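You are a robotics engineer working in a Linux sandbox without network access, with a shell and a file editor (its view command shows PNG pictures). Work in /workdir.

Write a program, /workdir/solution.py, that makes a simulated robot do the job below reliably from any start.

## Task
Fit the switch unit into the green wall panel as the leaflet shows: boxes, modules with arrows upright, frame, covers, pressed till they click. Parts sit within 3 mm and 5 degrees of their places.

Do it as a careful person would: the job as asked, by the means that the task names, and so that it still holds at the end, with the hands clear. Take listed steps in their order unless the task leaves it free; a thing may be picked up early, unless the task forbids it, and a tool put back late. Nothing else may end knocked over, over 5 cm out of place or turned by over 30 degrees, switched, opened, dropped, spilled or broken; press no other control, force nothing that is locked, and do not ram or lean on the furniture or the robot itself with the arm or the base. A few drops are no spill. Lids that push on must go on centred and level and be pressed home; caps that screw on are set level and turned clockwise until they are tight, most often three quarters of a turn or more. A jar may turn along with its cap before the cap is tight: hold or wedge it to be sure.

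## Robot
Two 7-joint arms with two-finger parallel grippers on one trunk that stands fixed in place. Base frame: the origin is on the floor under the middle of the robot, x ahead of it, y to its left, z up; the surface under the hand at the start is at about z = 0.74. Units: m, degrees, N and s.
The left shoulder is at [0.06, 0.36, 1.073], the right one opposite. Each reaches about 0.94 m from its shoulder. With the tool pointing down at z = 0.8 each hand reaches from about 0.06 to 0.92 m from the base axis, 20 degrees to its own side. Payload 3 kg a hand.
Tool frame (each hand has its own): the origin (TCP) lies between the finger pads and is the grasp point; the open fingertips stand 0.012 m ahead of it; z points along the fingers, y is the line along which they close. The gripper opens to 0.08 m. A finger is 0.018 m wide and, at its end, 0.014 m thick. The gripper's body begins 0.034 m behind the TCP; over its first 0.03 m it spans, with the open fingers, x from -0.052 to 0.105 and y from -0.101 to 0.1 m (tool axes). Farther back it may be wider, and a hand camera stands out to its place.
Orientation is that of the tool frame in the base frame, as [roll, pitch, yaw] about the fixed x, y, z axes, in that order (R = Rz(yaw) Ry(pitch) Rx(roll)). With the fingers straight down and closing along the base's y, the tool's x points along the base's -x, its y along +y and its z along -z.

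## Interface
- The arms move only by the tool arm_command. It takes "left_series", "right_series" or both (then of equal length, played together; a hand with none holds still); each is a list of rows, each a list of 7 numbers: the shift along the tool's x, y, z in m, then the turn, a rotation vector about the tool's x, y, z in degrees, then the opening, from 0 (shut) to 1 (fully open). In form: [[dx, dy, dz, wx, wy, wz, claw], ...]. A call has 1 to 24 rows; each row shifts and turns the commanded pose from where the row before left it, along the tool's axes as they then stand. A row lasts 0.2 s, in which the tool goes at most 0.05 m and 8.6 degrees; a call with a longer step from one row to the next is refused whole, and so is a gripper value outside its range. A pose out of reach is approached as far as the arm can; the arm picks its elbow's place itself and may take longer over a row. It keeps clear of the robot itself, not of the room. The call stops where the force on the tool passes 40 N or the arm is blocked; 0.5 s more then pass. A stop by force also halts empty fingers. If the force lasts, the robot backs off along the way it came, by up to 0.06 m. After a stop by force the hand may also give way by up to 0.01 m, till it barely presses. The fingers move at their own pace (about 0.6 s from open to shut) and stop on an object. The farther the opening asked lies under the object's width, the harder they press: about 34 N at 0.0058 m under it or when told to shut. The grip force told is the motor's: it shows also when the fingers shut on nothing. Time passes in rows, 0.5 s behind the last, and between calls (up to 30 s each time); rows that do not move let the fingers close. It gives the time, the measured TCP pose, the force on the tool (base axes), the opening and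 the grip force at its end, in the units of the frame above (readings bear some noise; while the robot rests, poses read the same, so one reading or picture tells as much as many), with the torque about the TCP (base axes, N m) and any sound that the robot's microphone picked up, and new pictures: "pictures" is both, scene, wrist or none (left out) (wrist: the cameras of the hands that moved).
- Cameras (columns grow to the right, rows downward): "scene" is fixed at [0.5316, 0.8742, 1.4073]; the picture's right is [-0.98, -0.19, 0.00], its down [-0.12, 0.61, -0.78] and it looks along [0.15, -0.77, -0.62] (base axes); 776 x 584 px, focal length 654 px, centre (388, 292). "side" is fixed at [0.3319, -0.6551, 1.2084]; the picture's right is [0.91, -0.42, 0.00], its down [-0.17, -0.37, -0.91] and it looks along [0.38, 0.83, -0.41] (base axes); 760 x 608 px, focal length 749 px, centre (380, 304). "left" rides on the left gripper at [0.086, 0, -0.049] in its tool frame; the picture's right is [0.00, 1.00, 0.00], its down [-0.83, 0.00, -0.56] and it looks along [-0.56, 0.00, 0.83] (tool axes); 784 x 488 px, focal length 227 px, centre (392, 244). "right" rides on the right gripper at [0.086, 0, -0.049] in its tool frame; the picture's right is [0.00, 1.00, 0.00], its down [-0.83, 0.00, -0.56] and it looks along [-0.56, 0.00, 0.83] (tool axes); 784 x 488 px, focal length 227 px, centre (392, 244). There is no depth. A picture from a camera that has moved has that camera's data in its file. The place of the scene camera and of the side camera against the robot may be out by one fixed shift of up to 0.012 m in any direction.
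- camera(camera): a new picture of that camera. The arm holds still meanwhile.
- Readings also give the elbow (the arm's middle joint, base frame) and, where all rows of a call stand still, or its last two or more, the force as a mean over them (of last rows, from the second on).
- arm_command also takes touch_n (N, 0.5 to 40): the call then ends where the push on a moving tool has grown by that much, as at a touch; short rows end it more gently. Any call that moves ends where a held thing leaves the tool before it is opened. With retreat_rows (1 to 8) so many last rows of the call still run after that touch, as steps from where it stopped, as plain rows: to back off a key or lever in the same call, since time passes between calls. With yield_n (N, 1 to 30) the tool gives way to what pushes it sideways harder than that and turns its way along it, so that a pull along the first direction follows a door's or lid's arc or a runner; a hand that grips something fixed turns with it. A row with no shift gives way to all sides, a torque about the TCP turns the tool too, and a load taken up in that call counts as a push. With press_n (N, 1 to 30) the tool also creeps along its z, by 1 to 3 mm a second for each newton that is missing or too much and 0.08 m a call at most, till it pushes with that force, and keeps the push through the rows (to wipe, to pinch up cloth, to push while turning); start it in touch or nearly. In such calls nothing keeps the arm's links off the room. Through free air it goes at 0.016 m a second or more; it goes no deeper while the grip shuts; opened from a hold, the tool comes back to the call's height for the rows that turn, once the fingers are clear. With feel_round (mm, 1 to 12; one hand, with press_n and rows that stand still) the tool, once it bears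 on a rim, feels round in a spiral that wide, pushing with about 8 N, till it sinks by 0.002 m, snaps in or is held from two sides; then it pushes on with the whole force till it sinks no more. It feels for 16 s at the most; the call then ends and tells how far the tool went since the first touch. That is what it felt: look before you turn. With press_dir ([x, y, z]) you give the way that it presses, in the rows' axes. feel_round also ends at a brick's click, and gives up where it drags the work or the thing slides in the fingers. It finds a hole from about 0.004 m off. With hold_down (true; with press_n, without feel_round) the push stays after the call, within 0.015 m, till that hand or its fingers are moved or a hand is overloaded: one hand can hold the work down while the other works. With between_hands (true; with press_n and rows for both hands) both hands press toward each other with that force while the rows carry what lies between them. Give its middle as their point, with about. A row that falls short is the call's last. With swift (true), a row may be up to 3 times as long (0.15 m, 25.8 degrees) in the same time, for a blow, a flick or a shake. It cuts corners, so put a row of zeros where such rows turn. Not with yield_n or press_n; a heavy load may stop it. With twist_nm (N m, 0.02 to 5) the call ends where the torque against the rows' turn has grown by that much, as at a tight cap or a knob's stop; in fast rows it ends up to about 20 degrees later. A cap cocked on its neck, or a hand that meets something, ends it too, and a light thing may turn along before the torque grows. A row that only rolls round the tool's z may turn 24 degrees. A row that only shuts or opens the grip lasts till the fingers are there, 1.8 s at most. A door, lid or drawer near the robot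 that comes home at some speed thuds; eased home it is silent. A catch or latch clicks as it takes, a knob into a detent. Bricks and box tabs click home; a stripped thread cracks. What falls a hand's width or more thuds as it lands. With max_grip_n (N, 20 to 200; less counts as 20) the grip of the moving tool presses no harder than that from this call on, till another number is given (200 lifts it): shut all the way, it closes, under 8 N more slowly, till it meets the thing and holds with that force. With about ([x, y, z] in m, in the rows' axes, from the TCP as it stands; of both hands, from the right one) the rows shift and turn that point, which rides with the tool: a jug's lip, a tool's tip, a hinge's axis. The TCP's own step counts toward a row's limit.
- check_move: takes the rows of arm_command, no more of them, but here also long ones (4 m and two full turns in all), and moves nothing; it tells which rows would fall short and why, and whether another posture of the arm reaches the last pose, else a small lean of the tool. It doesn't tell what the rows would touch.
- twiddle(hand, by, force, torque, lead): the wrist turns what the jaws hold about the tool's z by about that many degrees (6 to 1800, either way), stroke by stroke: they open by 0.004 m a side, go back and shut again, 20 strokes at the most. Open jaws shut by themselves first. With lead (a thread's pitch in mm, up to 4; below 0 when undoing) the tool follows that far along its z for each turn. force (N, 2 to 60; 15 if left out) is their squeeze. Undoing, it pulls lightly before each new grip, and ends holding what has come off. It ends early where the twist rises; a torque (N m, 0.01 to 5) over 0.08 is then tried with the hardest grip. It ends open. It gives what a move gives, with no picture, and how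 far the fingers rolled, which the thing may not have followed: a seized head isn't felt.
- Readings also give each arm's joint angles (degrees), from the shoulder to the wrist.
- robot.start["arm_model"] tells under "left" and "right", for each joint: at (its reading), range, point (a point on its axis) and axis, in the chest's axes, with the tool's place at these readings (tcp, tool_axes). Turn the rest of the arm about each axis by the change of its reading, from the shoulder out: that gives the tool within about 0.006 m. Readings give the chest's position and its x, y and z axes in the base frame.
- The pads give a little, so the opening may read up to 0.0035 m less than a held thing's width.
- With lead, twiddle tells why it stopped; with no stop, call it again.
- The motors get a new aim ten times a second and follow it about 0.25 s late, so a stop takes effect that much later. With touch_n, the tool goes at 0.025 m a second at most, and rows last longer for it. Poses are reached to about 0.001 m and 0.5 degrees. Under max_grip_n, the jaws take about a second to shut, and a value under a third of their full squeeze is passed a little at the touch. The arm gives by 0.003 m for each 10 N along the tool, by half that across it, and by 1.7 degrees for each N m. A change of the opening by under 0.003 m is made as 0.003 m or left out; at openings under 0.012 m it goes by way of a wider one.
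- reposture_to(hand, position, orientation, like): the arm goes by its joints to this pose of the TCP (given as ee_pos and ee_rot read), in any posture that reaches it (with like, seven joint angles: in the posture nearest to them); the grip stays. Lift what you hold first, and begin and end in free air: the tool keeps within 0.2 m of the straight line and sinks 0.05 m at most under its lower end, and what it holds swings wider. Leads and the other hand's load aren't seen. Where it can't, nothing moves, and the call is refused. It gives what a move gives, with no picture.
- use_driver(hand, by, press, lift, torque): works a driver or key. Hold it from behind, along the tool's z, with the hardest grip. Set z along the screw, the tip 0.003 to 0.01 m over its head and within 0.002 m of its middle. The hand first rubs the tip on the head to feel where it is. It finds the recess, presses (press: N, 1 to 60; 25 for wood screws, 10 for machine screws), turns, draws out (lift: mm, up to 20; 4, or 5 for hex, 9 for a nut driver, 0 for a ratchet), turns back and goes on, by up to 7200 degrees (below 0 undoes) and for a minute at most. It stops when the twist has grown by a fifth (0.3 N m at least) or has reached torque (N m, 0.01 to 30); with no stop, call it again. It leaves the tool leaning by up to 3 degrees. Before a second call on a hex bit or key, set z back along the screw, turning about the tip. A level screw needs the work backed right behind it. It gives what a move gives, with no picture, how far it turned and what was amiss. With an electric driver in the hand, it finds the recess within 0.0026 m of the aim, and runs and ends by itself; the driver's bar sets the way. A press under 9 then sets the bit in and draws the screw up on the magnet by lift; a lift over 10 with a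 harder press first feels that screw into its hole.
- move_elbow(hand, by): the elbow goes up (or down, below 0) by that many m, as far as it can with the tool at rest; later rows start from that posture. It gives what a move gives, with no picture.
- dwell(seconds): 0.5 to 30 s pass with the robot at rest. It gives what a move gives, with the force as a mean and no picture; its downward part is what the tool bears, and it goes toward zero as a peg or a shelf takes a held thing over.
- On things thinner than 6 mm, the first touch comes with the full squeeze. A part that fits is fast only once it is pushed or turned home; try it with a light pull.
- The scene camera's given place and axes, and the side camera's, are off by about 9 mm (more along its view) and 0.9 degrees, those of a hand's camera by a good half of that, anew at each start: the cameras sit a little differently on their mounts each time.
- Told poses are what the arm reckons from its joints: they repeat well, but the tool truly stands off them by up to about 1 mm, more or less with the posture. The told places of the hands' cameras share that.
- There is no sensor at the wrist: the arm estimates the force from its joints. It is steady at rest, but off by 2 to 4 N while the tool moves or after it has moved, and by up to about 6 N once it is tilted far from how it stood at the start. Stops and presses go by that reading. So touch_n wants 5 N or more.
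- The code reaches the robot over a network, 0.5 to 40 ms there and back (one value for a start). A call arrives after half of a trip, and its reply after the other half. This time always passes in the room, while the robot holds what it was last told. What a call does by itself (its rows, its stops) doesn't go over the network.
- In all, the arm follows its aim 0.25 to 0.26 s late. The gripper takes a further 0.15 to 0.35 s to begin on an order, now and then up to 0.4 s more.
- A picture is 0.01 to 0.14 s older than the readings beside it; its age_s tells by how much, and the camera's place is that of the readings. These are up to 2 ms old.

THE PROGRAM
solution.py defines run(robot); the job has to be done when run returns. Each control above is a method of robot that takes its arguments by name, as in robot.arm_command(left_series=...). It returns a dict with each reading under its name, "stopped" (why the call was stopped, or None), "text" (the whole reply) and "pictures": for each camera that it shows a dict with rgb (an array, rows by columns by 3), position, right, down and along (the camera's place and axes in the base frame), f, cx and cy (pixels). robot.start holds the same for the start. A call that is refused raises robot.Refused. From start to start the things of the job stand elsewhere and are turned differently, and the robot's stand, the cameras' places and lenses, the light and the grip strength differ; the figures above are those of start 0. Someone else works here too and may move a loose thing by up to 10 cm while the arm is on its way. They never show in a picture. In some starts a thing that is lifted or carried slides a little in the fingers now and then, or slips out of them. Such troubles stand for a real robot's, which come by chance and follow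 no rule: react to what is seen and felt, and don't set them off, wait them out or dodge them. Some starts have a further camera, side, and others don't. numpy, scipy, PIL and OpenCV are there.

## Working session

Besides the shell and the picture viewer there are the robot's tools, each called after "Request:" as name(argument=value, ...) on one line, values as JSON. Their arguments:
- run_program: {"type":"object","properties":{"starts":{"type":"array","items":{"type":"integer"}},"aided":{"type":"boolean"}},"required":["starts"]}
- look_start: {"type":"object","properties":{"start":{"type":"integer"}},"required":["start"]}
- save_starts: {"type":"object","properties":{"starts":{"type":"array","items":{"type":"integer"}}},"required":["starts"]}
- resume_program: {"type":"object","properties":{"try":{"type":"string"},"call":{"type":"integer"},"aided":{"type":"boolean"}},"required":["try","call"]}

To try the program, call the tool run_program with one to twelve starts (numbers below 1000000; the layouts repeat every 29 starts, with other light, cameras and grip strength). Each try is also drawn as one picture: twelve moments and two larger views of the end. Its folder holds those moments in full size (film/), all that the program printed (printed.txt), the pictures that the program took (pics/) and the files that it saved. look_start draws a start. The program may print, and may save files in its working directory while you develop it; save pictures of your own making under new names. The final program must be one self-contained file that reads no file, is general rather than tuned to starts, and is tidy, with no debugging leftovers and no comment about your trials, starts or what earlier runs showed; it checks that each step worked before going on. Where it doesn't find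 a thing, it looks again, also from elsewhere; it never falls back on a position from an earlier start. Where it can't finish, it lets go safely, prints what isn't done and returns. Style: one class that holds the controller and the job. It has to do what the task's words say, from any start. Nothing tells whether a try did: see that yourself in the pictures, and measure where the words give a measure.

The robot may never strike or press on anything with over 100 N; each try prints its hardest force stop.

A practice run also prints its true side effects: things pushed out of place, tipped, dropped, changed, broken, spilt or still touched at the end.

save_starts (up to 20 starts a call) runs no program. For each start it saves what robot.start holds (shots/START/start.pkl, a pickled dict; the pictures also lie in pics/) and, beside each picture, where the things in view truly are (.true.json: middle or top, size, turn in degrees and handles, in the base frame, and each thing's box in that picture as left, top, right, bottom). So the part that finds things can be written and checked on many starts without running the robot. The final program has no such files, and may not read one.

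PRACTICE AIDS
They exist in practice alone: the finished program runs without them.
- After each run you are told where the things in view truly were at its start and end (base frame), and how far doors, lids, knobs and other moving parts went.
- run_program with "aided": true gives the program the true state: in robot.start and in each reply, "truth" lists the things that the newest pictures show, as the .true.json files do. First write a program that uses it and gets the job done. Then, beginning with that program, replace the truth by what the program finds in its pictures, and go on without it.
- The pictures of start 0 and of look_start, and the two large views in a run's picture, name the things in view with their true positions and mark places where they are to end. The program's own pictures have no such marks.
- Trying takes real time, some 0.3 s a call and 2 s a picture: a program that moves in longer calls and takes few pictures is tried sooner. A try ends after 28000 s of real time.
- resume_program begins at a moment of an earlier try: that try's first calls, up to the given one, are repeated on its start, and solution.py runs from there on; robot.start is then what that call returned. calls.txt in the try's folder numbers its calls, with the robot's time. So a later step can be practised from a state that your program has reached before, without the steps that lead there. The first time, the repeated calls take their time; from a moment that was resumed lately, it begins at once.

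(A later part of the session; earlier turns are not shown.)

```bash
cd /workdir && cat src/4_*.py src/5_*.py
```

```text
    def solids_of(self, part):
        return move_solids(part.pose, SHAPES[part.name].solids)

    def fixed_solids(self):
        """The panel with what is fitted to it, and the leaflet."""
        return [solid for part in [self.panel, self.leaflet, *self.fitted] if part for solid in self.solids_of(part)]

    def spot_panel(self, view, doubt=24):
        """The panel's pose from its green face, with its lettering toward -x; None if it is not in view.

        doubt: how far its height may seem to be off.
        """
        model, top = SHAPES["panel"], self.table + STAND
        points, green = self.plan_view(view, "panel", top)
        mask = cv2.morphologyEx((green > 0.5).astype(np.uint8), cv2.MORPH_OPEN, np.ones((2, 2)))
        count, labels = cv2.connectedComponents(cv2.morphologyEx(mask, cv2.MORPH_CLOSE, np.ones((5, 5))))
        best, others = (0.45, None), [solid for part in self.fitted for solid in self.solids_of(part)]
        for label in range(1, count):
            if np.sum(labels == label) < 600:
                continue
            middle, size, yaw = cv2.minAreaRect(points[labels == label][:, :2].astype(np.float32))
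            yaw = wrap(2 * (yaw + 90 * (size[0] > size[1]))) / 2
            sight = self.eye(view)[:3, 3] - (*middle, top)
            guesses = [shift(*(*middle, top) + sight * z / sight[2]) @ turn(z=yaw + spin)
                       for z, spin in product(range(-doubt, doubt + 1, 6), (-3, 0, 3))]
            pose = self.search(view, model, guesses, grid(range(-6, 7, 3), range(-48, 49, 4), [0]), others)
            pose = self.fit([view], model, pose, (10, 10, 0.3 + 0.4 * doubt, 2, 2, 5), others=others)
            best = best_of([best, (self.match(view, model, pose, others), pose)])
        if best[1] is None:
            return None
        strips = [apply(best[1], grid([x - 3, x, x + 3], range(-95, 96, 2), [0])) for x in (-48, 48)]
        ink = [np.mean(self.tones(view, strip)[2] < np.median(self.tones(view, strip)[2]) - 0.2) for strip in strips]
        return best[1] @ turn(z=180 * (ink[1] > ink[0] + 0.2))

    def gaze(self, hand, target, yaw, lean, distance):
        """Take a picture of a point from a stance, nearer to the shoulder if need be; None if there is no such pose."""
        pose = stance(yaw, lean)
        pose[:3, 3] = target - apply(pose @ CAMERA, np.array([[0, 0, distance]]))[0]
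        inward = (self.shoulder(hand) - pose[:3, 3]) * (1, 1, 0)
        for way in range(0, 130, 20):
            nearer = shift(*way * inward / norm(inward)) @ pose
            if self.slack(hand, nearer) > 5 and self.free(hand, [nearer], 15):
                self.use(hand)
                with suppress(Trouble):
                    self.travel(hand, nearer, look=True)
                    return self.view
        return None

    def find_panel(self, hand):
        """Find the panel from where the hand is, else from above the table."""
        pose = self.spot_panel(self.look(hand))
        for x, y in product((620, 480, 740), (0, 250, -250)):
            if pose is None and self.gaze(hand, np.array([x, y, self.table]), 0, 10, 380):
                pose = self.spot_panel(self.view)
        if pose is None:
            raise Trouble("the panel was not found")
        self.panel = Record(name="panel", pose=pose)

    def calibrate(self, hand):
        """Find how a hand's camera sits on its mount from several views of the panel."""
        side, model = SIDE[hand], SHAPES["panel"]
        stances = [(0, -12, 330), (0, 22, 250), (40 * side, 12, 185), (-55 * side, 15, 185), (-120 * side, 10, 185)]
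        for _ in range(3):
            self.find_panel(hand)
            middle, self.mount[hand] = self.panel.pose[:3, 3], CAMERA
            views = [view for how in stances if (view := self.gaze(hand, middle, *how))]
            seen = [(view, pose) for view in views if (pose := self.spot_panel(view)) is not None]
            if len(seen) < 4:
                continue
            self.mount[hand], pose = self.hand_eye(hand, seen)
            pose = self.fit(views, model, pose, (30, 30, 30, 0.02, 0.02, 30), (6, 5, 4, 3, 2, 2, 1.5, 1.5), calibrate=True)
            if sorted(self.match(view, model, pose) for view in views)[-4] > 0.7:
                self.panel.pose, self.table = level(pose), pose[2, 3] - STAND
                return views
        raise Trouble(f"the {hand} camera could not be calibrated")

    def hand_eye(self, hand, seen):
        """A first mount and panel pose: the shift of the camera that makes all sightings of the panel agree."""
        rows = np.vstack([np.c_[-self.eye(view)[:3, :3], np.eye(3)] for view, _ in seen])
        places = np.ravel([pose[:3, 3] for _, pose in seen])
        solved = np.linalg.lstsq(np.r_[rows, 0.05 * np.eye(3, 6)], np.r_[places, 0, 0, 0], rcond=None)[0]
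        return self.mount[hand] @ shift(*solved[:3]), shift(*solved[3:]) @ turn(z=heading(seen[-1][1]))

    def find_leaflet(self, views):
        """Find the leaflet behind the panel, so that the hands can keep off it."""
        model, others, upright = SHAPES["leaflet"], self.solids_of(self.panel), (20, 20, 0.5, 0.1, 0.1, 10)
        middle = shift(*self.panel.pose[:2, 3], self.table)
        for near in range(240, 440, 40):
            guesses = [shift(near + x, y) @ middle @ turn(z=yaw)
                       for x, y, yaw in product((0, 20), (-130, 0, 130), range(-20, 21, 5))]
            pose = self.search(views[0], model, guesses, grid([-7, 0, 7], range(-65, 66, 10), [0]), others)
            pose = self.fit(views[:1], model, pose, upright, (7, 5, 4), others)
            pose = self.fit(views, model, pose, upright, (7, 5, 4, 3, 2, 2), others)
            score = self.score(views[0], model, pose, others)
            if score > (self.leaflet.score if self.leaflet else 0.3):
                self.leaflet = Record(name="leaflet", pose=pose, score=score)

    def shows(self, view, part, distance=400, slant=58):
        """Whether a picture should show a part well enough to judge it."""
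        sight, model = self.eye(view)[:3, 3] - part.pose[:3, 3], SHAPES[part.name]
        rim = apply(part.pose, rectangle(*model.half, model.high, step=20)[:, :3])
        near = norm(sight) < distance and angle(sight, part.pose[:3, 2]) < slant
        return near and self.seen(view, rim, self.fixed_solids()).mean() > 0.7

    def wanted(self):
        """How many parts of each name may still lie about."""
        names = Counter(name for name, _ in STEPS) - Counter(part.name for part in [*self.fitted, self.held] if part)
        return names + Counter(kind for kind in TIPPED if any(TIPPED[kind].family in name for name in names))

    def note(self, found):
        """Add findings to the list of loose parts: the best at each place, and no more of a kind than the kit has."""
        found, wanted, self.loose = sorted(found + self.loose, key=lambda part: -part.score), self.wanted(), []
        for part in found:
            middle = part.pose[None, :3, 3]
            rivals = [other for other in self.loose
                      if (abs(apply(inv(other.pose), middle)[0]) < np.r_[SHAPES[other.name].half, 20] + 8).all()]
            if wanted[part.name] and not rivals:
                wanted[part.name] -= 1
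                self.loose.append(part)

    def review(self, views, families=()):
        """Check the known parts against new pictures, and search those for these families and for parts that have gone."""
        def judge(part):
            showing, model = [view for view in views if self.shows(view, part)], SHAPES[part.name]
            pose = self.fit(showing, model, part.pose, (5, 5, 5, 5, 5, 5)) if showing else part.pose
            scores = [self.score(view, model, pose) for view in showing] or [0.8 * part.score]
            return pose, (max(scores) + np.mean(scores)) / 2

        families = set(families)
        for part in self.loose:
            if part.score and any(self.shows(view, part) for view in views) and judge(part)[1] < 0.35:
                part.score = 0.0
                families.add(SHAPES[part.name].family)
        found = [part for view in views for part in self.detect(view, sorted(families))]
        for part in found:
            part.pose, part.score = judge(part)
        self.note(found)

    def survey(self, hand, families, x=0.0, y=250.0):
        """Look at a stretch of the table beside the panel from both sides."""
        places = apply(self.panel.pose, np.array([[x + 15, y * SIDE[hand], -55], [x + 140, y * SIDE[hand], -55]]))
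        self.grip(hand, 80)
        views = [self.gaze(hand, places[0], 0, 15, 260), self.gaze(hand, places[1], 180, 24, 225)]
        self.review([view for view in views if view], families)

    def locate(self, name):
        """The loose parts of a name, else a tipped one that may be it, looked for in ever more places."""
        family = SHAPES[name].family
        tours = [(hand, x, y) for x, y in ((0, 250), (0, 0), (-130, 150), (0, 380), (30, 170), (-340, 170))
                 for hand in sorted(HANDS, key=self.parked.get)]
        for hand, x, y in [*tours, (None, 0, 0)]:
            known = [part for part in self.loose if part.name == name and part.score > 0.42]
            tipped = [part for part in self.loose if part.name in TIPPED and family in part.name and part.score > 0.5]
            if known or tipped:
                return known or tipped[:1]
            if hand:
                self.survey(hand, [family], x, y)
        raise Trouble(f"no {name} was found")

    # ------------------------------------------------------------ planning

    def obstacles(self, but=None):
        loose = [solid for part in self.loose if part is not but for solid in self.solids_of(part)]
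        return self.fixed_solids() + loose

    def free(self, hand, poses, margin):
        """Whether the hand, with what it holds, keeps a margin from everything at these poses."""
        points = [BODY, fingers(self.opening(hand))]
        if self.held:
            model = self.held.model
            xs, ys = (np.linspace(-half, half, int(half / 12) + 2) for half in model.half)
            points.append(apply(inv(self.held.grasp), grid(xs, ys, [model.low, 0])))
        points = apply(np.array(poses), np.vstack(points))
        return clearance(points, self.obstacles()) > margin and points[..., 2].min() > self.table + 20 + margin

    def travel(self, hand, goal, look=False):
        """Go to a pose: up as far as the way needs, across and down."""
        start = self.aim[hand]
        for height, back in sorted(product(range(0, 330, 20), (0, 40, 90)), key=lambda way: way[0] + 2 * way[1]):
            floor = min(start[2, 3], goal[2, 3]) + height
            ends = [shift(z=max(floor - pose[2, 3], 0)) @ pose for pose in (start, goal)]
            corners = [ends[0], *(shift(-back) @ end for end in ends if back), ends[1]]
            poses = [pose for a, b in zip(corners, corners[1:]) for pose in [a, *self.path(hand, a, b, 12)]]
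            if self.free(hand, poses, 9) and min(self.slack(hand, pose) for pose in poses[1:]) > -3:
                return self.move(hand, *corners, goal, look=look)
        raise Trouble(f"the {hand} hand has no free way")

    def park(self, hand):
        if not self.parked[hand]:
            self.travel(hand, shift(PARK[0], PARK[1] * SIDE[hand], PARK[2]) @ DOWN)
            self.parked[hand] = True

    def use(self, hand):
        """Make room for a hand to work."""
        self.park(OTHER[hand])
        self.hand, self.parked[hand] = hand, False

    def room(self, pose, opening, solids):
        """The gap around the fingers at a pose, or around the hand's body less its margin, whichever is smaller."""
        body = apply(pose, BODY)
        around_body = min(clearance(body, solids) - 5, body[:, 2].min() - self.table - 25)
        return min(clearance(apply(pose, fingers(opening)), solids), around_body)

    @staticmethod
    def grasps(model):
        """The ways to hold a part: a key, the lean, and the tool's pose in the part's frame."""
        for (spin, y), lean in product(model.holds, range(-30, 36, 5)):
            grasp = shift(y=y) @ stance(spin, lean)
            yield (spin, y), lean, shift(z=model.tip - (grasp @ lowest_edge(lean))[2, 3]) @ grasp

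    @staticmethod
    def tip_height(grasp):
        return apply(grasp, grid([-9, 9], [0], [FINGERTIP]))[:, 2].min()

    def drop(self, model, grasp):
        """How far over its seat a part is when the fingers that hold it can go no lower."""
        return max(0.0, model.landing - model.seat - self.tip_height(grasp))

    def laying(self, model, spot, grasp):
        """The tool's pose that lays a part on the table; a strong lean is eased to keep the hand's body off it."""
        pose = spot @ grasp
        lean = np.degrees(np.arcsin(pose[2, 0]))
        pose = pose @ turn(y=np.clip(lean, -12, 25) - lean)
        foot = apply(pose @ inv(grasp), rectangle(*model.half, min(model.low, model.tip), step=30)[:, :3])
        return shift(z=self.table - foot[:, 2].min()) @ pose

    def options(self, part, seats, aside, skew):
        """The ways within the arms' reach to pick a part up and bring it to one of the seats (or spots aside)."""
        raised = part.name == "frame" and "frame" not in self.upset and 26 < part.pose[2, 3] - self.table < 34
        model = RAISED_FRAME if raised else SHAPES[part.name]
        for hand, (key, lean, grasp) in product(HANDS, self.grasps(model)):
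            take = shift(z=0.2 * abs(skew)) @ grasp @ turn(x=skew)
            hover = shift(z=model.high - model.tip + 22) @ take
            pick = part.pose @ take
            slack = min(self.slack(hand, pose) for pose in (pick, part.pose @ hover, shift(z=70) @ pick))
            for number, seat in enumerate(seats if slack > 2 else []):
                place = self.laying(model, seat, grasp) if aside else seat @ shift(z=self.drop(model, grasp) + 2) @ grasp
                spare = min(slack, self.slack(hand, place), self.slack(hand, shift(z=40) @ place))
                cost = abs(lean) + 4 * abs(skew) + 0.3 * angle(-pick[:3, 2], UP) + 0.6 * max(0, 25 - spare)
                cost += 0.02 * abs(self.roll(hand, pick) - self.roll(hand, place)) + 2 * self.parked[hand]
                cost += 14 * self.tried[part.name, hand, key] + (30 if aside else 5 * max(0, abs(lean) - model.lean))
                if spare > 2 and angle(-place[:3, 2], UP) < 44:
                    yield Record(cost=cost, part=part, model=model, hand=hand, key=key, grasp=grasp, take=take,
                                 hover=hover, seat=number, place=place, spot=seat if aside else None)

    def plans(self, part, seats, aside=False):
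        """The options that leave the hand room, easiest first.

        Where room is short a part is taken a little askew, since the closing jaws turn it square.
        """
        solids, plans = self.obstacles(but=part), []
        for skew in (0, 7, -7):
            if plans and plans[0].cost < 4 * abs(skew):
                break
            for plan in sorted(self.options(part, seats, aside, skew), key=lambda option: option.cost):
                if plans and plan.cost > plans[0].cost:
                    break
                gap = self.approach(plan, solids)
                if gap > 0.5 and self.room(plan.place, plan.model.gapes[1], solids) > 0.5:
                    plan.cost += 2.5 * max(0, 9 - gap)
                    plans = sorted(plans + [plan], key=lambda option: option.cost)
        return plans

    def approach(self, plan, solids):
        """Choose how wide the fingers come down on a part; returns the gap that this leaves to other things."""
        poses = [plan.part.pose @ shift(z=z) @ plan.take for z in (0, 15, 30)]
        rooms = {gape: min(self.room(pose, gape, solids) for pose in poses) for gape in plan.model.gapes}
        plan.gape = max(rooms, key=lambda gape: min(rooms[gape], 4))
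        return rooms[plan.gape]

    def frame(self):
        return next((part for part in self.fitted if part.name == "frame"), None)

    def seats(self, name, y):
        """The poses in which a part is home at a place along the panel; the covers go by the frame."""
        base = self.frame().pose @ shift(z=-SHAPES["frame"].seat) if self.frame() else self.panel.pose
        return [base @ shift(0, y, SHAPES[name].seat) @ turn(z=spin) for spin in SHAPES[name].turns]

    def spots(self, name, but=None):
        """Poses on the free table in front of the panel where a part can be laid down."""
        model, solids = SHAPES[name], self.obstacles(but)
        for y, x in product(sorted(range(-220, 221, 55), key=abs), (-190, -240)):
            pose = shift(x, y, self.table - model.low - self.panel.pose[2, 3]) @ self.panel.pose
            if clearance(pose[None, :3, 3], solids) > max(model.half) + 45:
                yield from (pose @ turn(z=spin) for spin in range(0, 360, 45))

    def rests(self, part):
        """Poses on the table from which a part that lay on its side rocks upright; for an upturned one, where it lies."""
        model = SHAPES[part.name]
        if part.name.startswith("upturned"):
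            return [part.pose]
        poses = [spot @ turn(y=35) @ inv(model.own) for spot in islice(self.spots(model.family, part), 32)]
        return [shift(z=self.table - apply(pose, model.edges[:, :3])[:, 2].min()) @ pose for pose in poses]
```

```bash
cd /workdir && cat src/6_*.py src/7_*.py
```

```text
    # ------------------------------------------------------------ measuring at the panel

    def unit(self):
        """The panel and what is fitted to it as one model, with the edges that show from above."""
        parts = [(inv(self.panel.pose) @ part.pose, SHAPES[part.name]) for part in [self.panel, *self.fitted]]
        solids = [solid for pose, model in parts for solid in move_solids(pose, model.solids)]
        edges = np.vstack([move_edges(pose, model.edges) for pose, model in parts])
        return Record(edges=edges[~hidden(edges[:, :3], 1e5 * UP, solids)], solids=solids)

    def track_panel(self, view, others=()):
        """Measure the panel anew, for it stands loose; the fitted parts go with it, the frame with some play."""
        unit, spread = self.unit(), (5, 5, 1, 0.2, 0.2, 3)
        match, pose = self.lock_on(view, unit, level(self.panel.pose), spread, others)
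        if match < 0.4 and (guess := self.spot_panel(view, 0)) is not None:
            match, pose = best_of([(match, pose), self.lock_on(view, unit, level(guess), spread, others)])
        if match < 0.35 or abs(pose[2, 3] - self.panel.pose[2, 3]) > 4:
            raise Trouble("the panel is not where it was")
        for part in self.fitted:
            part.pose = pose @ inv(self.panel.pose) @ part.pose
        self.panel.pose = pose
        if frame := self.frame():
            others = [*others, *(solid for part in self.fitted if part is not frame for solid in self.solids_of(part))]
            frame.pose = self.fit([view], SHAPES["frame"], frame.pose, (0.5, 0.5, 0.01, 0.01, 0.01, 0.3), REACHES[0], others)

    def track_held(self, view):
        """Measure how the held part sits in the fingers, where it may have slid."""
        part, model = self.held, self.held.model
        if not self.holding():
            raise Trouble(f"the {part.name} has slipped out of the fingers")
        best = (0.0, None)
        for x, z, pitch in sorted(product((0, 5, -5), (0, 5, 10, -5), (0, 10, -10)), key=norm):
            guess = view.tool @ shift(x, 0, z) @ turn(y=pitch) @ inv(part.grasp)
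            best = best_of([best, self.lock_on(view, model, guess, (3, 3, 3, 1, 1, 1))])
            if best[0] > 0.68:
                break
        if best[0] < 0.4:
            raise Trouble(f"the {part.name} sits oddly in the fingers")
        part.pose, part.grasp = best[1], inv(best[1]) @ view.tool

    def holding(self):
        return bool(self.held) and abs(self.opening(self.hand) + 1 - self.held.model.width) < 4

    def in_seat(self, view, name, y):
        """The part as a picture shows it in its seat, perhaps still proud; None if it is not there or lies askew."""
        model = SHAPES[name]
        self.track_panel(view, move_solids(self.seats(name, y)[0], model.solids))
        others = self.fixed_solids()
        seat, best = self.seats(name, y)[0], (0.45, None)
        for z in (0, 1.5, 4, 8, 14):
            pose = self.fit([view], model, seat @ shift(z=z), (2, 2, 2, 2, 2, 2), others=others)
            best = best_of([best, (self.match(view, model, pose, others) - 0.005 * z, pose)])
        part = Record(name=name, pose=best[1], score=best[0])
        if part.pose is None or self.fill(view, model, part.pose[None], others)[0][0] < 0.65 or not self.genuine(view, part):
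            return None
        part.offset = untwist(inv(seat) @ part.pose)
        square = norm(part.offset[3:5]) < 7 and abs(part.offset[5]) < 4
        if square and norm(part.offset[:2]) < 3 and part.offset[2] < model.proud:
            return part
        self.note([part])
        return None

    # ------------------------------------------------------------ handling parts

    def choose(self, name, y, detour):
        """The easiest plan for one of the loose parts of a name; with a detour it may lead to a free spot first."""
        parts = self.locate(name)
        name, seats = parts[0].name, self.rests(parts[0]) if parts[0].name in TIPPED else self.seats(name, y)
        plans = [plan for part in parts for plan in self.plans(part, seats)]
        if detour and all(plan.cost > 50 for plan in plans):
            spots = list(islice((spot for spot in self.spots(name) if self.plans(Record(name=name, pose=spot), seats)), 24))
            plans += [plan for part in parts for plan in self.plans(part, spots, aside=True)]
        if not plans:
            parts[0].score = 0.0
            self.postpone()
            raise Trouble(f"there is no way to take the {name}")
        return min(plans, key=lambda plan: plan.cost)

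    def postpone(self):
        """Let the next part wait for the others in its step of the leaflet, which may be what hems it in."""
        families = [SHAPES[name].family for name, _ in self.todo]
        self.todo.insert(families.count(families[0]) - 1, self.todo.pop(0))

    def confirm(self, part):
        """Measure a part from close by; returns whether it lies about as it was known."""
        view, model, known = self.view, SHAPES[part.name], part.pose
        _, pose = best_of(self.lock_on(view, model, shift(z=z) @ known, (8, 8, 4, 5, 5, 8)) for z in (0, -4, 4))
        seen = self.identify(view, part.name, pose)
        if seen and seen.score > 0.5:
            part.name, part.pose, part.score = seen.name, seen.pose, seen.score + 0.2
            turned = min(model.turns, key=lambda spin: norm(untwist(inv(known) @ seen.pose @ turn(z=spin))[3:]))
            change = untwist(inv(known) @ seen.pose @ turn(z=turned))
            if SHAPES[seen.name] is model and norm(change[:3]) < 12 and norm(change[3:]) < 10:
                part.pose = seen.pose @ turn(z=turned)
                self.review([view])
                return True
            self.note([])
        else:
            part.score = 0.0
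            self.review([view], [model.family])
        return False

    def fetch(self, name, y, detour):
        """Pick a part up; returns the plan that it was taken by."""
        for _ in range(5):
            plan = self.choose(name, y, detour)
            hand, part = plan.hand, plan.part
            way = part.name, hand, plan.key
            self.tried[way] += 1
            self.use(hand)
            self.grip(hand, plan.gape)
            self.travel(hand, part.pose @ plan.hover, look=True)
            if self.confirm(part) and self.approach(plan, self.obstacles(but=part)) > 0:
                break
            self.tried[way] -= bool(part.score)
        else:
            raise Trouble(f"the {name} was not where it seemed to be")
        self.grip(hand, plan.gape)
        self.move(hand, self.toward(hand, part.pose @ shift(z=-16) @ plan.hover), step=8)
        if self.feel(hand, part.pose @ plan.take) > 3.5:
            raise Trouble(f"the fingers met something beside the {name}")
        self.grip(hand, 0)
        self.held = Record(name=part.name, model=plan.model, grasp=plan.grasp)
        self.loose = [other for other in self.loose if other is not part]
        if not self.holding():
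            raise Trouble(f"the fingers missed the {name}")
        self.tried[way] -= 1
        self.rise(hand, 20)
        return plan

    def align(self, y, number, offset):
        """Bring the held part exactly to an offset from its seat, by pictures that show both."""
        hand, part = self.hand, self.held
        for _ in range(4):
            self.track_held(self.view)
            self.track_panel(self.view, self.solids_of(part))
            seat = self.seats(part.name, y)[number]
            miss, goal = untwist(inv(seat @ offset) @ part.pose), seat @ offset @ part.grasp
            body = apply(seat @ shift(z=self.drop(part.model, part.grasp)) @ part.grasp, BODY)
            if self.slack(hand, goal) < -2 or norm(miss[:2]) > 25 or clearance(body, self.obstacles()) < 2:
                raise Trouble(f"the {part.name} can't be brought to its seat as it is held")
            if norm(miss[:2]) < 1.8 and abs(miss[2]) < 3 and norm(miss[3:]) < 1.3:
                return self.settle(hand, goal)
            self.move(hand, self.toward(hand, goal), step=4, look=True)
        raise Trouble(f"the {part.name} does not keep still in the fingers")

    def lower(self, y, number, nudge):
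        """Lower the held part into its seat as far as the fingers allow; returns by how much it was held up."""
        hand, part, model = self.hand, self.held, self.held.model

        def miss(height):
            return self.feel(hand, self.seats(part.name, y)[number] @ shift(*nudge, height) @ part.grasp)

        self.align(y, number, shift(*nudge, model.stops[0]))
        for height in model.stops[1:]:
            if miss(height) > 2.5:
                return np.inf
            self.look(hand)
            self.align(y, number, shift(*nudge, height))
        drop = self.drop(model, part.grasp)
        return miss(drop + 0.7) if drop else miss(-1.0) - 1.0

    def insert(self, plan, y):
        """Carry the held part to its seat and put it in; if it meets a rim, lift it and try anew, a little to the side."""
        hand, part, model = self.hand, self.held, self.held.model
        self.travel(hand, self.seats(part.name, y)[plan.seat] @ shift(z=model.entry + 16) @ part.grasp, look=True)
        miss = self.lower(y, plan.seat, (0, 0))
        for nudge in ((0, 0), (0.6, 0), (-0.6, 0), (0, 0.6), (0, -0.6), (0, 0)):
            if miss > 2.7 and self.clicks <= 0:
                above = self.seats(part.name, y)[plan.seat] @ shift(z=model.stops[0] + 2)
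                self.move(hand, above @ part.grasp, step=8, look=True)
                miss = self.lower(y, plan.seat, nudge)
        if miss > 5 and self.clicks <= 0:
            raise Trouble(f"the {part.name} does not go into its seat")

    def release(self, hand):
        """Let go and take a picture from above."""
        model, self.held = self.held.model, None
        self.grip(hand, model.gapes[1])
        self.rise(hand, 45, look=True)

    def put(self, pose):
        """Bring the tool down to about a pose, till the held part touches the table, and let go."""
        self.travel(self.hand, shift(z=45) @ pose)
        self.feel(self.hand, shift(z=-10) @ pose)
        self.release(self.hand)

    def lay_down(self, spot=None):
        """Lay the held part on a spot, or on the first one that is within reach."""
        hand, part = self.hand, self.held
        if spot is None:
            spots = [spot for spot in self.spots(part.name) if self.slack(hand, spot @ part.grasp) > 10]
            if not spots:
                raise Trouble(f"there is no room to lay the {part.name} down")
            spot = min(spots[:8], key=lambda spot: abs(self.roll(hand, spot @ part.grasp) + 45))
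        self.put(self.laying(part.model, spot, part.grasp))
        self.note([Record(name=part.name, pose=spot, score=0.6)])

    def turn_over(self):
        """Pass the upturned part to the other hand, which takes it by its face."""
        giver, taker, part = self.hand, OTHER[self.hand], self.held
        model, upright = part.model, SHAPES[part.model.family]
        yaws = {giver: -90, taker: -90 * (model.family == "frame")}

        def awkward(grasp):
            pose = part.pose @ model.own @ grasp
            return norm(untwist(inv(self.aim[taker]) @ pose)[3:]) - norm((pose - self.tool(giver))[:3, 3]) / 5

        self.travel(giver, meeting(giver, yaws[giver], 0, 200))
        try:
            self.swing(giver, yaws[giver], 88, 0)
            self.track_held(self.look(giver))
            self.grip(taker, upright.gapes[0])
            self.move(taker, meeting(taker, yaws[taker], 0, 280))
            self.swing(taker, yaws[taker], 88, 150)
            grasp = min((grasp for _, lean, grasp in self.grasps(upright) if not lean), key=awkward)
            self.move(taker, part.pose @ model.own @ grasp @ shift(z=-45))
            self.feel(taker, part.pose @ model.own @ grasp)
            self.grip(taker, 0)
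            if abs(self.opening(taker) + 1 - upright.width) > 4:
                self.grip(taker, upright.gapes[0])
                raise Trouble(f"the other hand missed the {part.name}")
            self.hand, self.held = taker, Record(name=model.family, model=upright, grasp=grasp)
            self.grip(giver, model.gapes[0])
        finally:
            for hand in (OTHER[self.hand], self.hand):
                if angle(-self.aim[hand][:3, 2], UP) > 45:
                    self.move(hand, self.aim[hand] @ shift(z=-100))
                    self.swing(hand, yaws[hand], 0, 240)
                self.use(self.hand)

    def set_upright(self, plan):
        """Rock a fallen part back onto its foot, or turn an upturned one over; then see which part it is."""
        if plan.part.name.startswith("fallen"):
            self.put(plan.place)
        else:
            self.turn_over()
            self.lay_down()
        self.grip(self.hand, 80)
        self.gaze(self.hand, self.tool(self.hand)[:3, 3] - 60 * UP, 0, 15, 200)
        self.review([self.view], [plan.model.family])

    def press(self, part, limit, y=0.0):
        """Press on a part with the fingertips: astride a box's or a frame's opening, else on its middle."""
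        hand, model = self.hand, SHAPES[part.name]
        opening, top = {"box": (58, 0), "frame": (0, 0), "module": (0, 12)}.get(model.family, (0, model.high))
        yaw = 90 * round(wrap(heading(self.aim[hand]) - heading(part.pose)) / 90)
        ways = product((0, 90, -90, 180), range(-30, 36, 5))
        for spin, lean in sorted(ways, key=lambda way: abs(way[0]) / 12 + abs(way[1])):
            pose = stance(heading(part.pose) + yaw + spin, lean)
            pose[:3, 3] = apply(part.pose, np.array([[0, y, top]]))[0] - (pose @ lowest_edge(lean))[:3, 3]
            if self.slack(hand, pose) > 8 and self.room(shift(z=4) @ pose, opening, self.obstacles()) > 0:
                break
        else:
            raise Trouble(f"the {part.name} is out of reach")
        self.grip(hand, opening)
        self.move(hand, shift(z=25) @ pose, shift(z=6) @ pose, step=15)
        self.feel(hand, shift(z=-12 - max(part.offset[2], 0)) @ pose)
        self.push(hand, limit)
        self.rise(hand, 45, look=True)

    # ------------------------------------------------------------ the job

    def bring(self, name, y):
        """Put a part into its seat; a module is pressed home from the hold."""
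        detour = True
        for _ in range(5):
            plan = self.fetch(name, y, detour)
            detour = plan.spot is None
            if not detour:
                self.lay_down(plan.spot)
            elif plan.part.name in TIPPED:
                self.set_upright(plan)
            else:
                break
        else:
            raise Trouble(f"the {name} could not be taken upright")
        self.clicks = 0
        self.insert(plan, y)
        if SHAPES[name].family == "module":
            self.push(self.hand, PRESS)
            self.rise(self.hand, 0)
        self.release(self.hand)

    def finish(self, name, y):
        """Press the part in the newest picture till it clicks; the frame has no catch and only has to lie flat."""
        for attempt in range(4):
            part = self.in_seat(self.view, name, y)
            if part is None:
                raise Trouble(f"the {name} is not in its seat")
            flat = part.offset[2] < 1.2 and norm(part.offset[3:5]) < 1.0
            if (flat if name == "frame" else self.clicks > 0 and part.offset[2] < 2.5) or attempt == 3:
                break
            if name == "frame":
                self.press(part, 12, PITCH / 2 * np.sign(part.offset[3]))
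            else:
                self.clicks = 0
                self.press(part, PRESS + attempt)
        if attempt == 3 and not (self.clicks > 0 and flat):
            if part.offset[2] > 2.5:
                raise Trouble(f"the {name} stands proud")
            print(f"Not confirmed: the {name} is in its seat, but it did not click or lie flat.")
        part.pose = self.seats(name, y)[0] @ shift(*part.offset[:2]) @ turn(z=part.offset[5])
        self.fitted.append(part)
        self.todo.remove((name, y))
        self.note([])

    def recover(self):
        """Get the hand free after a trouble: lay down what it holds, or else let go, and rise."""
        hand = self.hand
        if self.holding():
            with suppress(Trouble):
                self.rise(hand, 30)
            with suppress(Trouble):
                return self.lay_down()
            self.feel(hand, shift(z=self.table - self.tool(hand)[2, 3]) @ self.tool(hand))
        lost, self.held = self.held, None
        self.grip(hand, min(80, max(self.opening(hand) + 8, self.claw[hand])))
        self.rise(hand, 50)
        self.grip(hand, 80)
        if lost and self.gaze(hand, np.r_[self.tool(hand)[:2, 3], self.table], 0, 10, 300):
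            self.review([self.view], [lost.model.family])

    def fit_next(self):
        """Fit the next part; after a trouble, see what has become of it and go on from there."""
        for attempt in range(8):
            name, y = self.todo[0]
            try:
                if attempt:
                    self.recover()
                    self.gaze(self.hand, self.seats(name, y)[0][:3, 3], 0, 15, 190)
                    seated = self.in_seat(self.view, name, y)
                    known = sum(part.name == name and part.score > 0.42 for part in self.loose) + bool(seated)
                    self.review([self.view], [SHAPES[name].family] * bool(known < self.wanted()[name]))
                if not (attempt and seated):
                    self.bring(name, y)
                return self.finish(name, y)
            except self.troubles as trouble:
                print(f"Trying again: {trouble}.")
                self.upset.add(SHAPES[name].family)
        raise Trouble(f"the {name} could not be fitted")

    def secure(self):
        """If something was heard to come loose, press on each cover till nothing under it clicks any more."""
        for _ in range(3):
            covers, self.popped = self.fitted[-3:] * self.popped, False
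            for cover in covers:
                for _ in range(3):
                    self.clicks = 0
                    self.track_panel(self.view)
                    self.press(cover, PRESS)
                    if self.clicks <= 0:
                        break

    def work(self):
        """The whole job: calibrate, look around, fit the parts in their order, and clear the hands."""
        try:
            for hand in HANDS[::-1]:
                self.find_leaflet(self.calibrate(hand))
                self.survey(hand, ["box", "module", "cover", "frame"])
            while self.todo:
                self.fit_next()
            self.secure()
        except self.troubles as trouble:
            left = ", ".join(name for name, _ in self.todo) or "the last check of the covers"
            print(f"Stopped: {trouble}. Not done: {left}.")
            with suppress(*self.troubles):
                self.recover()
        with suppress(*self.troubles):
            self.park(self.hand)


def run(robot):
    Fitter(robot).work()
```

View /workdir/runs/044_start4038/film.png

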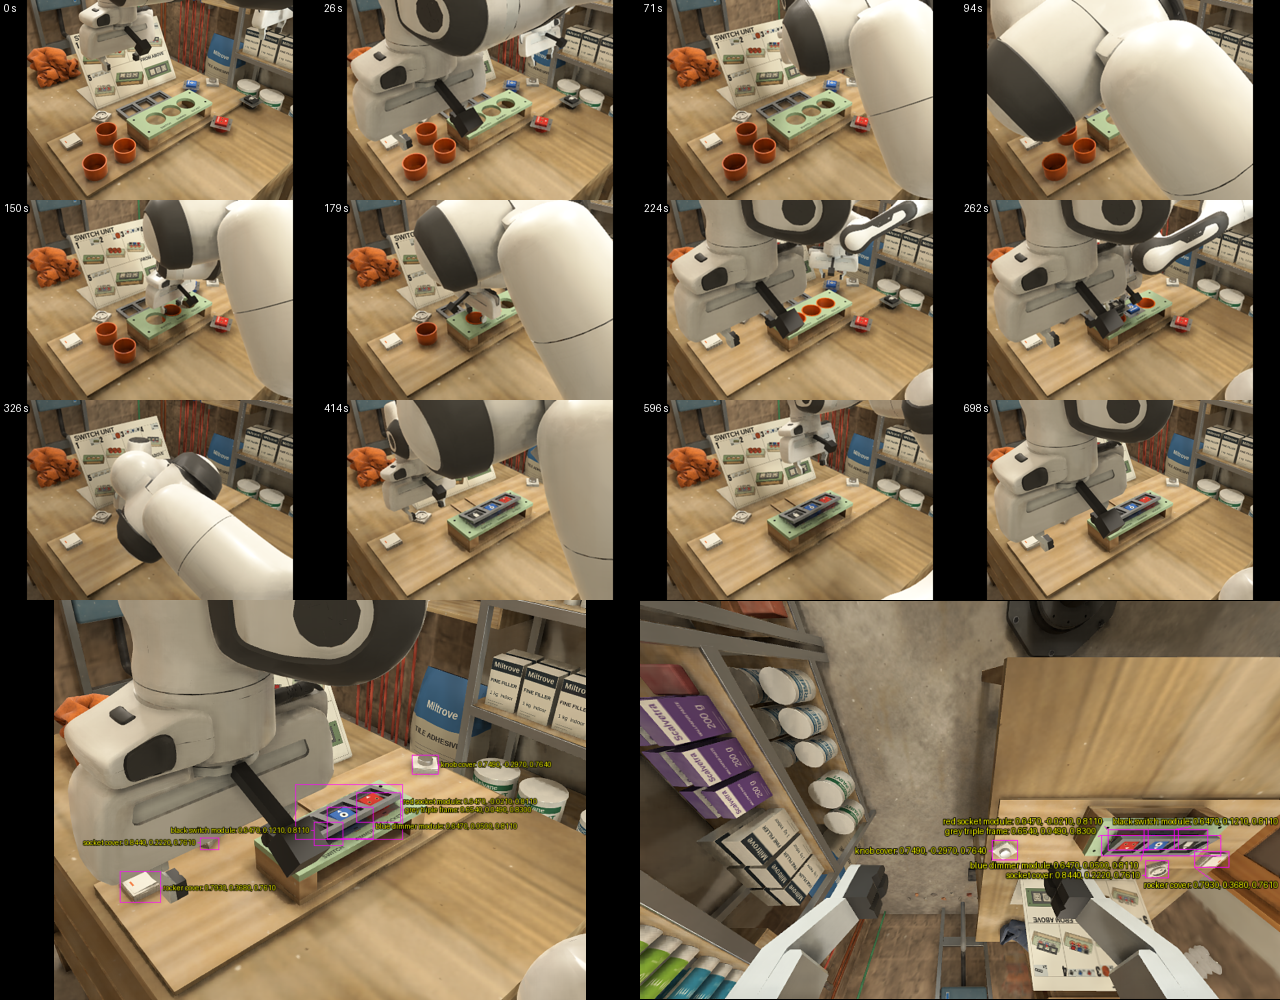

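```bash
cd /workdir && cat dev/sheet.py && ls runs/044_start4038/pics | grep png | tr '\n' ' ' && echo && sed -n 1,5p runs/044_start4038/calls.txt && grep -n "" runs/044_start4038/calls.txt | sed -n 170,240p | cut -c1-200
```

```text
import sys,glob,os
from PIL import Image, ImageDraw
run=glob.glob(f'/workdir/runs/{sys.argv[1]}')[0]; a,b=int(sys.argv[2]),int(sys.argv[3]); w=int(sys.argv[4]) if len(sys.argv)>4 else 260
fs=[f for f in sorted(glob.glob(run+'/pics/*.png')) if a<=int(os.path.basename(f)[:3])<=b and ('left' in f or 'right' in f)]
n=1600//w; h=int(w*0.75)
W=Image.new('RGB',(n*w,h*((len(fs)+n-1)//n)))
for i,f in enumerate(fs):
    im=Image.open(f).convert('RGB'); X,Y=im.size
    im=im.crop((X/2-Y*2/3,0,X/2+Y*2/3,Y)).resize((w,h),Image.LANCZOS); ImageDraw.Draw(im).text((2,2),os.path.basename(f)[:5],fill='yellow',stroke_width=1,stroke_fill='black')
    W.paste(im,((i%n)*w,(i//n)*h))
W.save('/workdir/view/'+(sys.argv[5] if len(sys.argv)>5 else 'a')+'.png'); print(len(fs))
000_left.png 000_right.png 000_scene.png 000_side.png 001_right.png 003_right.png 005_right.png 006_right.png 007_right.png 009_right.png 010_right.png 014_right.png 015_left.png 020_left.png 021_left.png 023_left.png 024_left.png 026_left.png 027_left.png 031_left.png 034_left.png 040_left.png 041_left.png 049_left.png 058_left.png 060_left.png 066_left.png 067_left.png 074_left.png 083_left.png 085_left.png 091_left.png 092_left.png 099_left.png 108_left.png 111_right.png 117_right.png 118_right.png 125_right.png 133_right.png 136_right.png 141_right.png 143_right.png 149_right.png 159_right.png 161_right.png 168_right.png 169_right.png 173_right.png 187_right.png 191_left.png 197_left.png 202_left.png 203_left.png 207_left.png 208_left.png 211_left.png 216_right.png 218_right.png 222_left.png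 224_left.png 228_left.png 232_left.png 235_left.png 237_left.png 240_left.png 242_left.png 
1 1.0 s arm_command
2 3.9 s arm_command
3 6.4 s arm_command
4 8.4 s arm_command
5 10.9 s arm_command
170:170 331.9 s arm_command
171:171 333.2 s arm_command
172:172 334.7 s arm_command
173:173 340.1 s arm_command
174:174 341.0 s arm_command
175:175 359.3 s arm_command
176:176 390.6 s arm_command
177:177 391.9 s arm_command
178:178 413.7 s arm_command
179:179 419.0 s arm_command
180:180 419.9 s arm_command
181:181 448.8 s arm_command
182:182 454.1 s arm_command
183:183 455.2 s arm_command
184:184 458.2 s arm_command
185:185 463.7 s arm_command
186:186 464.6 s arm_command
187:187 495.9 s arm_command
188:188 497.1 s arm_command
189:189 500.6 s arm_command
190:190 506.0 s arm_command
191:191 506.9 s arm_command
192:192 538.4 s arm_command
193:193 543.8 s arm_command
194:194 545.1 s arm_command
195:195 560.1 s arm_command
196:196 561.4 s arm_command
197:197 562.9 s arm_command
198:198 564.4 s arm_command
199:199 595.8 s arm_command
200:200 597.1 s arm_command
201:201 612.9 s arm_command
202:202 614.2 s arm_command
203:203 630.0 s arm_command
204:204 631.3 s arm_command
205:205 662.6 s arm_command
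206:206 664.0 s arm_command
207:207 695.3 s arm_command
208:208 698.5 s arm_command
```

```bash
cd /workdir && cat dev/solution_wrapper.py dev/exp4.py dev/exp1.py | head -220; ls dev
```

```text
import sys; sys.path.insert(0,'/workdir/dev')
from tracer import run
"""dev only: carries on the job from a logged picture"""
import contextlib, traceback
from sol import *
from exp1 import resume
from wrap import Spy
from tracer import instrument
def run(robot,src,call,trouble=True):
    spy=Spy(robot); F=resume(spy,src,call); spy.fitter=F; instrument(F,spy); out=open('trace.txt','w',buffering=1)
    F.keep_view(F.hand,robot.start['pictures'][F.hand]); bring=F.bring
    def first(*a): F.bring=bring; raise Trouble('resumed')
    if trouble: F.bring=first
    with contextlib.redirect_stdout(out):
        try:
            F.todo=list(STEPS[len(F.fitted):])
            while F.todo: F.fit_next()
            F.secure(); F.park(F.hand)
        except Exception: traceback.print_exc(file=out)
    spy.save()
import pickle, numpy as np
from sol import *
np.set_printoptions(precision=1,suppress=True,linewidth=200)
def resume(robot,run,call):
    L=pickle.load(open(f'/workdir/runs/{run}/log.pkl','rb')); e=[e for e in L if e['call']==call][0]
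    st=dict(robot.start); 
    F=Fitter(robot)
    for k,v in pickle.loads(e['state']).items(): setattr(F,k,v)
    if F.held: F.held.model=SHAPES[F.held.name]
    F.hand=e['hand']; F.parked[OTHER[F.hand]]=True; F.table=F.panel.pose[2,3]-STAND
    F.claw[F.hand]=0 if F.held else F.opening(F.hand)
    return F
def run(robot,src='015_start6',call=267,y=0.0,number=1):
    F=resume(robot,src,call); hand=F.hand; part=F.held; model=SHAPES[part.name]; F.look(hand)
    out=open('exp.txt','w',buffering=1); rng=np.random.default_rng(1)
    def base(): 
        s=F.seats(part.name,y)[number]; m=F.panel.pose@shift(0,y,model.seat)
        s[:3,3]=(s[:3,3]+m[:3,3])/2; return s
    for trial in range(30):
        method=('plain','dither','round')[trial%3]; r=(0,0,0,.7,.7,.7,1.3,1.3,1.3,2)[trial//3]
        if trial%3==0: a=rng.uniform(0,6.28)
        off=shift(r*np.cos(a),r*np.sin(a))
        F.track_held(F.view); F.track_panel(F.view,F.solids_of(part))
        F.move(hand,F.toward(hand,base()@shift(z=10)@part.grasp),step=4,look=True)
        F.track_held(F.view); F.track_panel(F.view,F.solids_of(part))
        F.settle(hand,off@base()@shift(z=9)@part.grasp); t0=F.reply['time']
        goal=off@base()@shift(z=F.drop(model,part.grasp)+.7)@part.grasp; note=''
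        if method=='dither':
            g=F.toward(hand,goal); h=F.aim[hand][2,3]-g[2,3]
            poses=[shift(0.9*np.cos(t*.9),0.9*np.sin(t*.9),h-1.5-(h-1.5)*t/20)@g for t in range(21)]+[g]
            F.send(hand,poses,touch_n=7); miss=F.tool(hand)[2,3]-goal[2,3]
        else:
            miss=F.feel(hand,goal)
            if method=='round' and miss>2.5:
                note='first %.1f '%miss; d=(F.tool(hand)[:3,:3].T@-UP).tolist()
                F.send(hand,[F.aim[hand]]*2,press_n=8,feel_round=3,press_dir=d); F.aim[hand]=F.tool(hand)
                miss=F.tool(hand)[2,3]-goal[2,3]; note+=repr(F.reply['text'][:200])+str(F.reply['stopped'])
        print(method,r,'miss %.1f'%miss,(F.tool(hand)-goal)[:2,3],'F',F.force(hand),'t %.1f'%(F.reply['time']-t0),'grasp',inv(part.grasp)[:3,3],'panel',F.panel.pose[:2,3],'frame',(inv(F.panel.pose)@F.frame().pose)[:2,3],F.clicks,note,file=out)
        F.rise(hand,12,look=True)
__pycache__
base.py
build.py
cal1.pkl
cal1b.pkl
ed.py
exp1.py
exp2.py
exp3.py
exp4.py
faces.py
final_v1.py
m1.py
m2.py
m3.py
m4.py
m5.py
mc.py
mos.py
off.py
ranks.py
sheet.py
show.py
sol.py
solution_wrapper.py
summ.py
t1.py
t10.py
t10b.py
t11.py
t12.py
t13.py
t14.py
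t15.py
t16.py
t17.py
t18.py
t19.py
t2.py
t20.py
t21.py
t22.py
t23.py
t24.py
t25.py
t3.py
t4.py
t5.py
t6.py
t7.py
t8.py
t9.py
tr.sh
tracer.py
vis0.py
wrap.py
```

```bash
cd /workdir && python3 dev/sheet.py 044_start4038 190 218 530 a && cat dev/tracer.py dev/wrap.py
```

```text
9
"""dev only: prints what the fitter does"""
import numpy as np, functools, time
from sol import *
from wrap import Spy
np.set_printoptions(precision=2,suppress=True,linewidth=200)
def short(a): return ' '.join('%.2f'%x for x in a)
def instrument(F,spy,verbose=True):
    def hook(name,after):
        f=getattr(F,name)
        def g(*a,**k):
            old=spy.tag; spy.tag=name if name in('calibrate','survey','fetch','insert','release','press','lay_down') else old
            try: r=f(*a,**k)
            finally: spy.tag=old
            after(r,*a); return r
        setattr(F,name,g)
    P=lambda *a: print('[%d %.0fs]'%(spy.n,F.reply['time']),*a)
    hook('calibrate',lambda r,h:P('cal',h,short(untwist(inv(CAMERA)@F.mount[h])),'| panel',short(untwist(F.panel.pose)),len(r)))
    hook('find_leaflet',lambda r,v:P('leaflet',F.leaflet and (short(untwist(F.leaflet.pose)),round(F.leaflet.score,2))))
    hook('survey',lambda r,*a:P('survey',a,[f'{p.name} {p.score:.2f} {p.pose[0,3]:.0f},{p.pose[1,3]:.0f},{p.pose[2,3]:.0f} y{heading(p.pose):.0f} t{angle(p.pose[:3,2],UP):.0f}' for p in F.loose]))
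    hook('choose',lambda r,n,y,d:P('PLAN',n,y,r.hand,r.key,'lean %.0f cost %.0f'%(angle(-r.grasp[:3,2],UP),r.cost),'gape',r.gape,'spot' if r.spot is not None else ''))
    hook('confirm',lambda r,p:P(' confirm',r,p.name,'%.2f'%p.score,short(p.pose[:3,3]),'yaw %.1f tilt %.1f'%(heading(p.pose),angle(p.pose[:3,2],UP))))
    hook('fetch',lambda r,*a:P(' fetched op',F.opening(F.hand)))
    def held(r,v):
        F._m=F.match(v,SHAPES[F.held.name],F.held.pose)
    hook('track_held',held)
    def tp(r,v,o=()):
        if F.held:
            d=untwist(inv(F.panel.pose)@F.held.pose); P('   held m%.2f'%F._m,'in tool',short(untwist(inv(F.held.grasp))[:3]),'| on panel',short(d),'| panel m%.2f'%F.match(v,F.unit(),F.panel.pose,o),short(untwist(F.panel.pose)))
    hook('track_panel',tp)
    hook('feel',lambda r,h,g:P('   feel miss %.1f'%r,short(F.tool(h)[:3,3]-g[:3,3]),'F',F.force(h)))
    hook('push',lambda r,h,l:P('   push',F.clicks,'F',F.force(h),'z %.1f'%F.tool(h)[2,3]))
    hook('in_seat',lambda r,v,n,y:P('  seat',n,r and (short(r.offset),round(F.match(v,SHAPES[n],r.pose,F.fixed_solids()),2))))
    for n in ('insert','release','press','lay_down'): hook(n,lambda r,*a:None)
def run(robot):
    import io,contextlib,sys
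    spy=Spy(robot); F=Fitter(spy); spy.fitter=F; instrument(F,spy)
    import os
    n=int(os.getcwd().split('start')[-1])
    if 5000<=n<5100: F.todo=[STEPS[i] for i in ((1,2,0,4,5,3,6,8,9,7),(2,0,1,5,3,4,6,9,7,8))[n%2]]
    out=open('trace.txt','w',buffering=1)
    try:
        with contextlib.redirect_stdout(out): F.work()
    finally:
        spy.save()
        for l in open('trace.txt'):
            if not l.startswith(('[','  ')): print(l,end='')
"""dev only: logs every call of a program"""
import pickle, numpy as np, traceback, time
class Spy:
    def __init__(s,robot):
        s.robot=robot; s.start=robot.start; s.Refused=robot.Refused; s.log=[]; s.n=0; s.tag=''; s.fitter=None; s.last=robot.start; s.truth=robot.start.get('truth')
    def __getattr__(s,name):
        f=getattr(s.robot,name)
        def call(*a,**k):
            r=f(*a,**k); s.n+=1; s.last=r
            if r.get('pictures') and r.get('truth'): s.truth=r['truth']
            for h,p in (r.get('pictures') or {}).items():
                F=s.fitter
                s.log.append(dict(tag=s.tag,call=s.n,hand=h,pic=p,truth=r.get('truth'),read={k:v for k,v in r.items() if k not in('pictures','truth')},
                    state=pickle.dumps(dict(mount=F.mount,panel=F.panel,leaflet=F.leaflet,held=strip(F.held),fitted=[strip(p) for p in F.fitted],loose=[strip(p) for p in F.loose]))))
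            if r.get('stopped') or 'heard' in r['text']: print('      call',s.n,'t',r.get('time'),'|',(r.get('stopped') or '')[:110],[l for l in r['text'].split('\n') if 'heard' in l])
            return r
        return call
    def save(s): pickle.dump(s.log,open('log.pkl','wb'))
def strip(p):
    return None if p is None else type(p)(**{k:v for k,v in vars(p).items() if k not in('views','model')})
```

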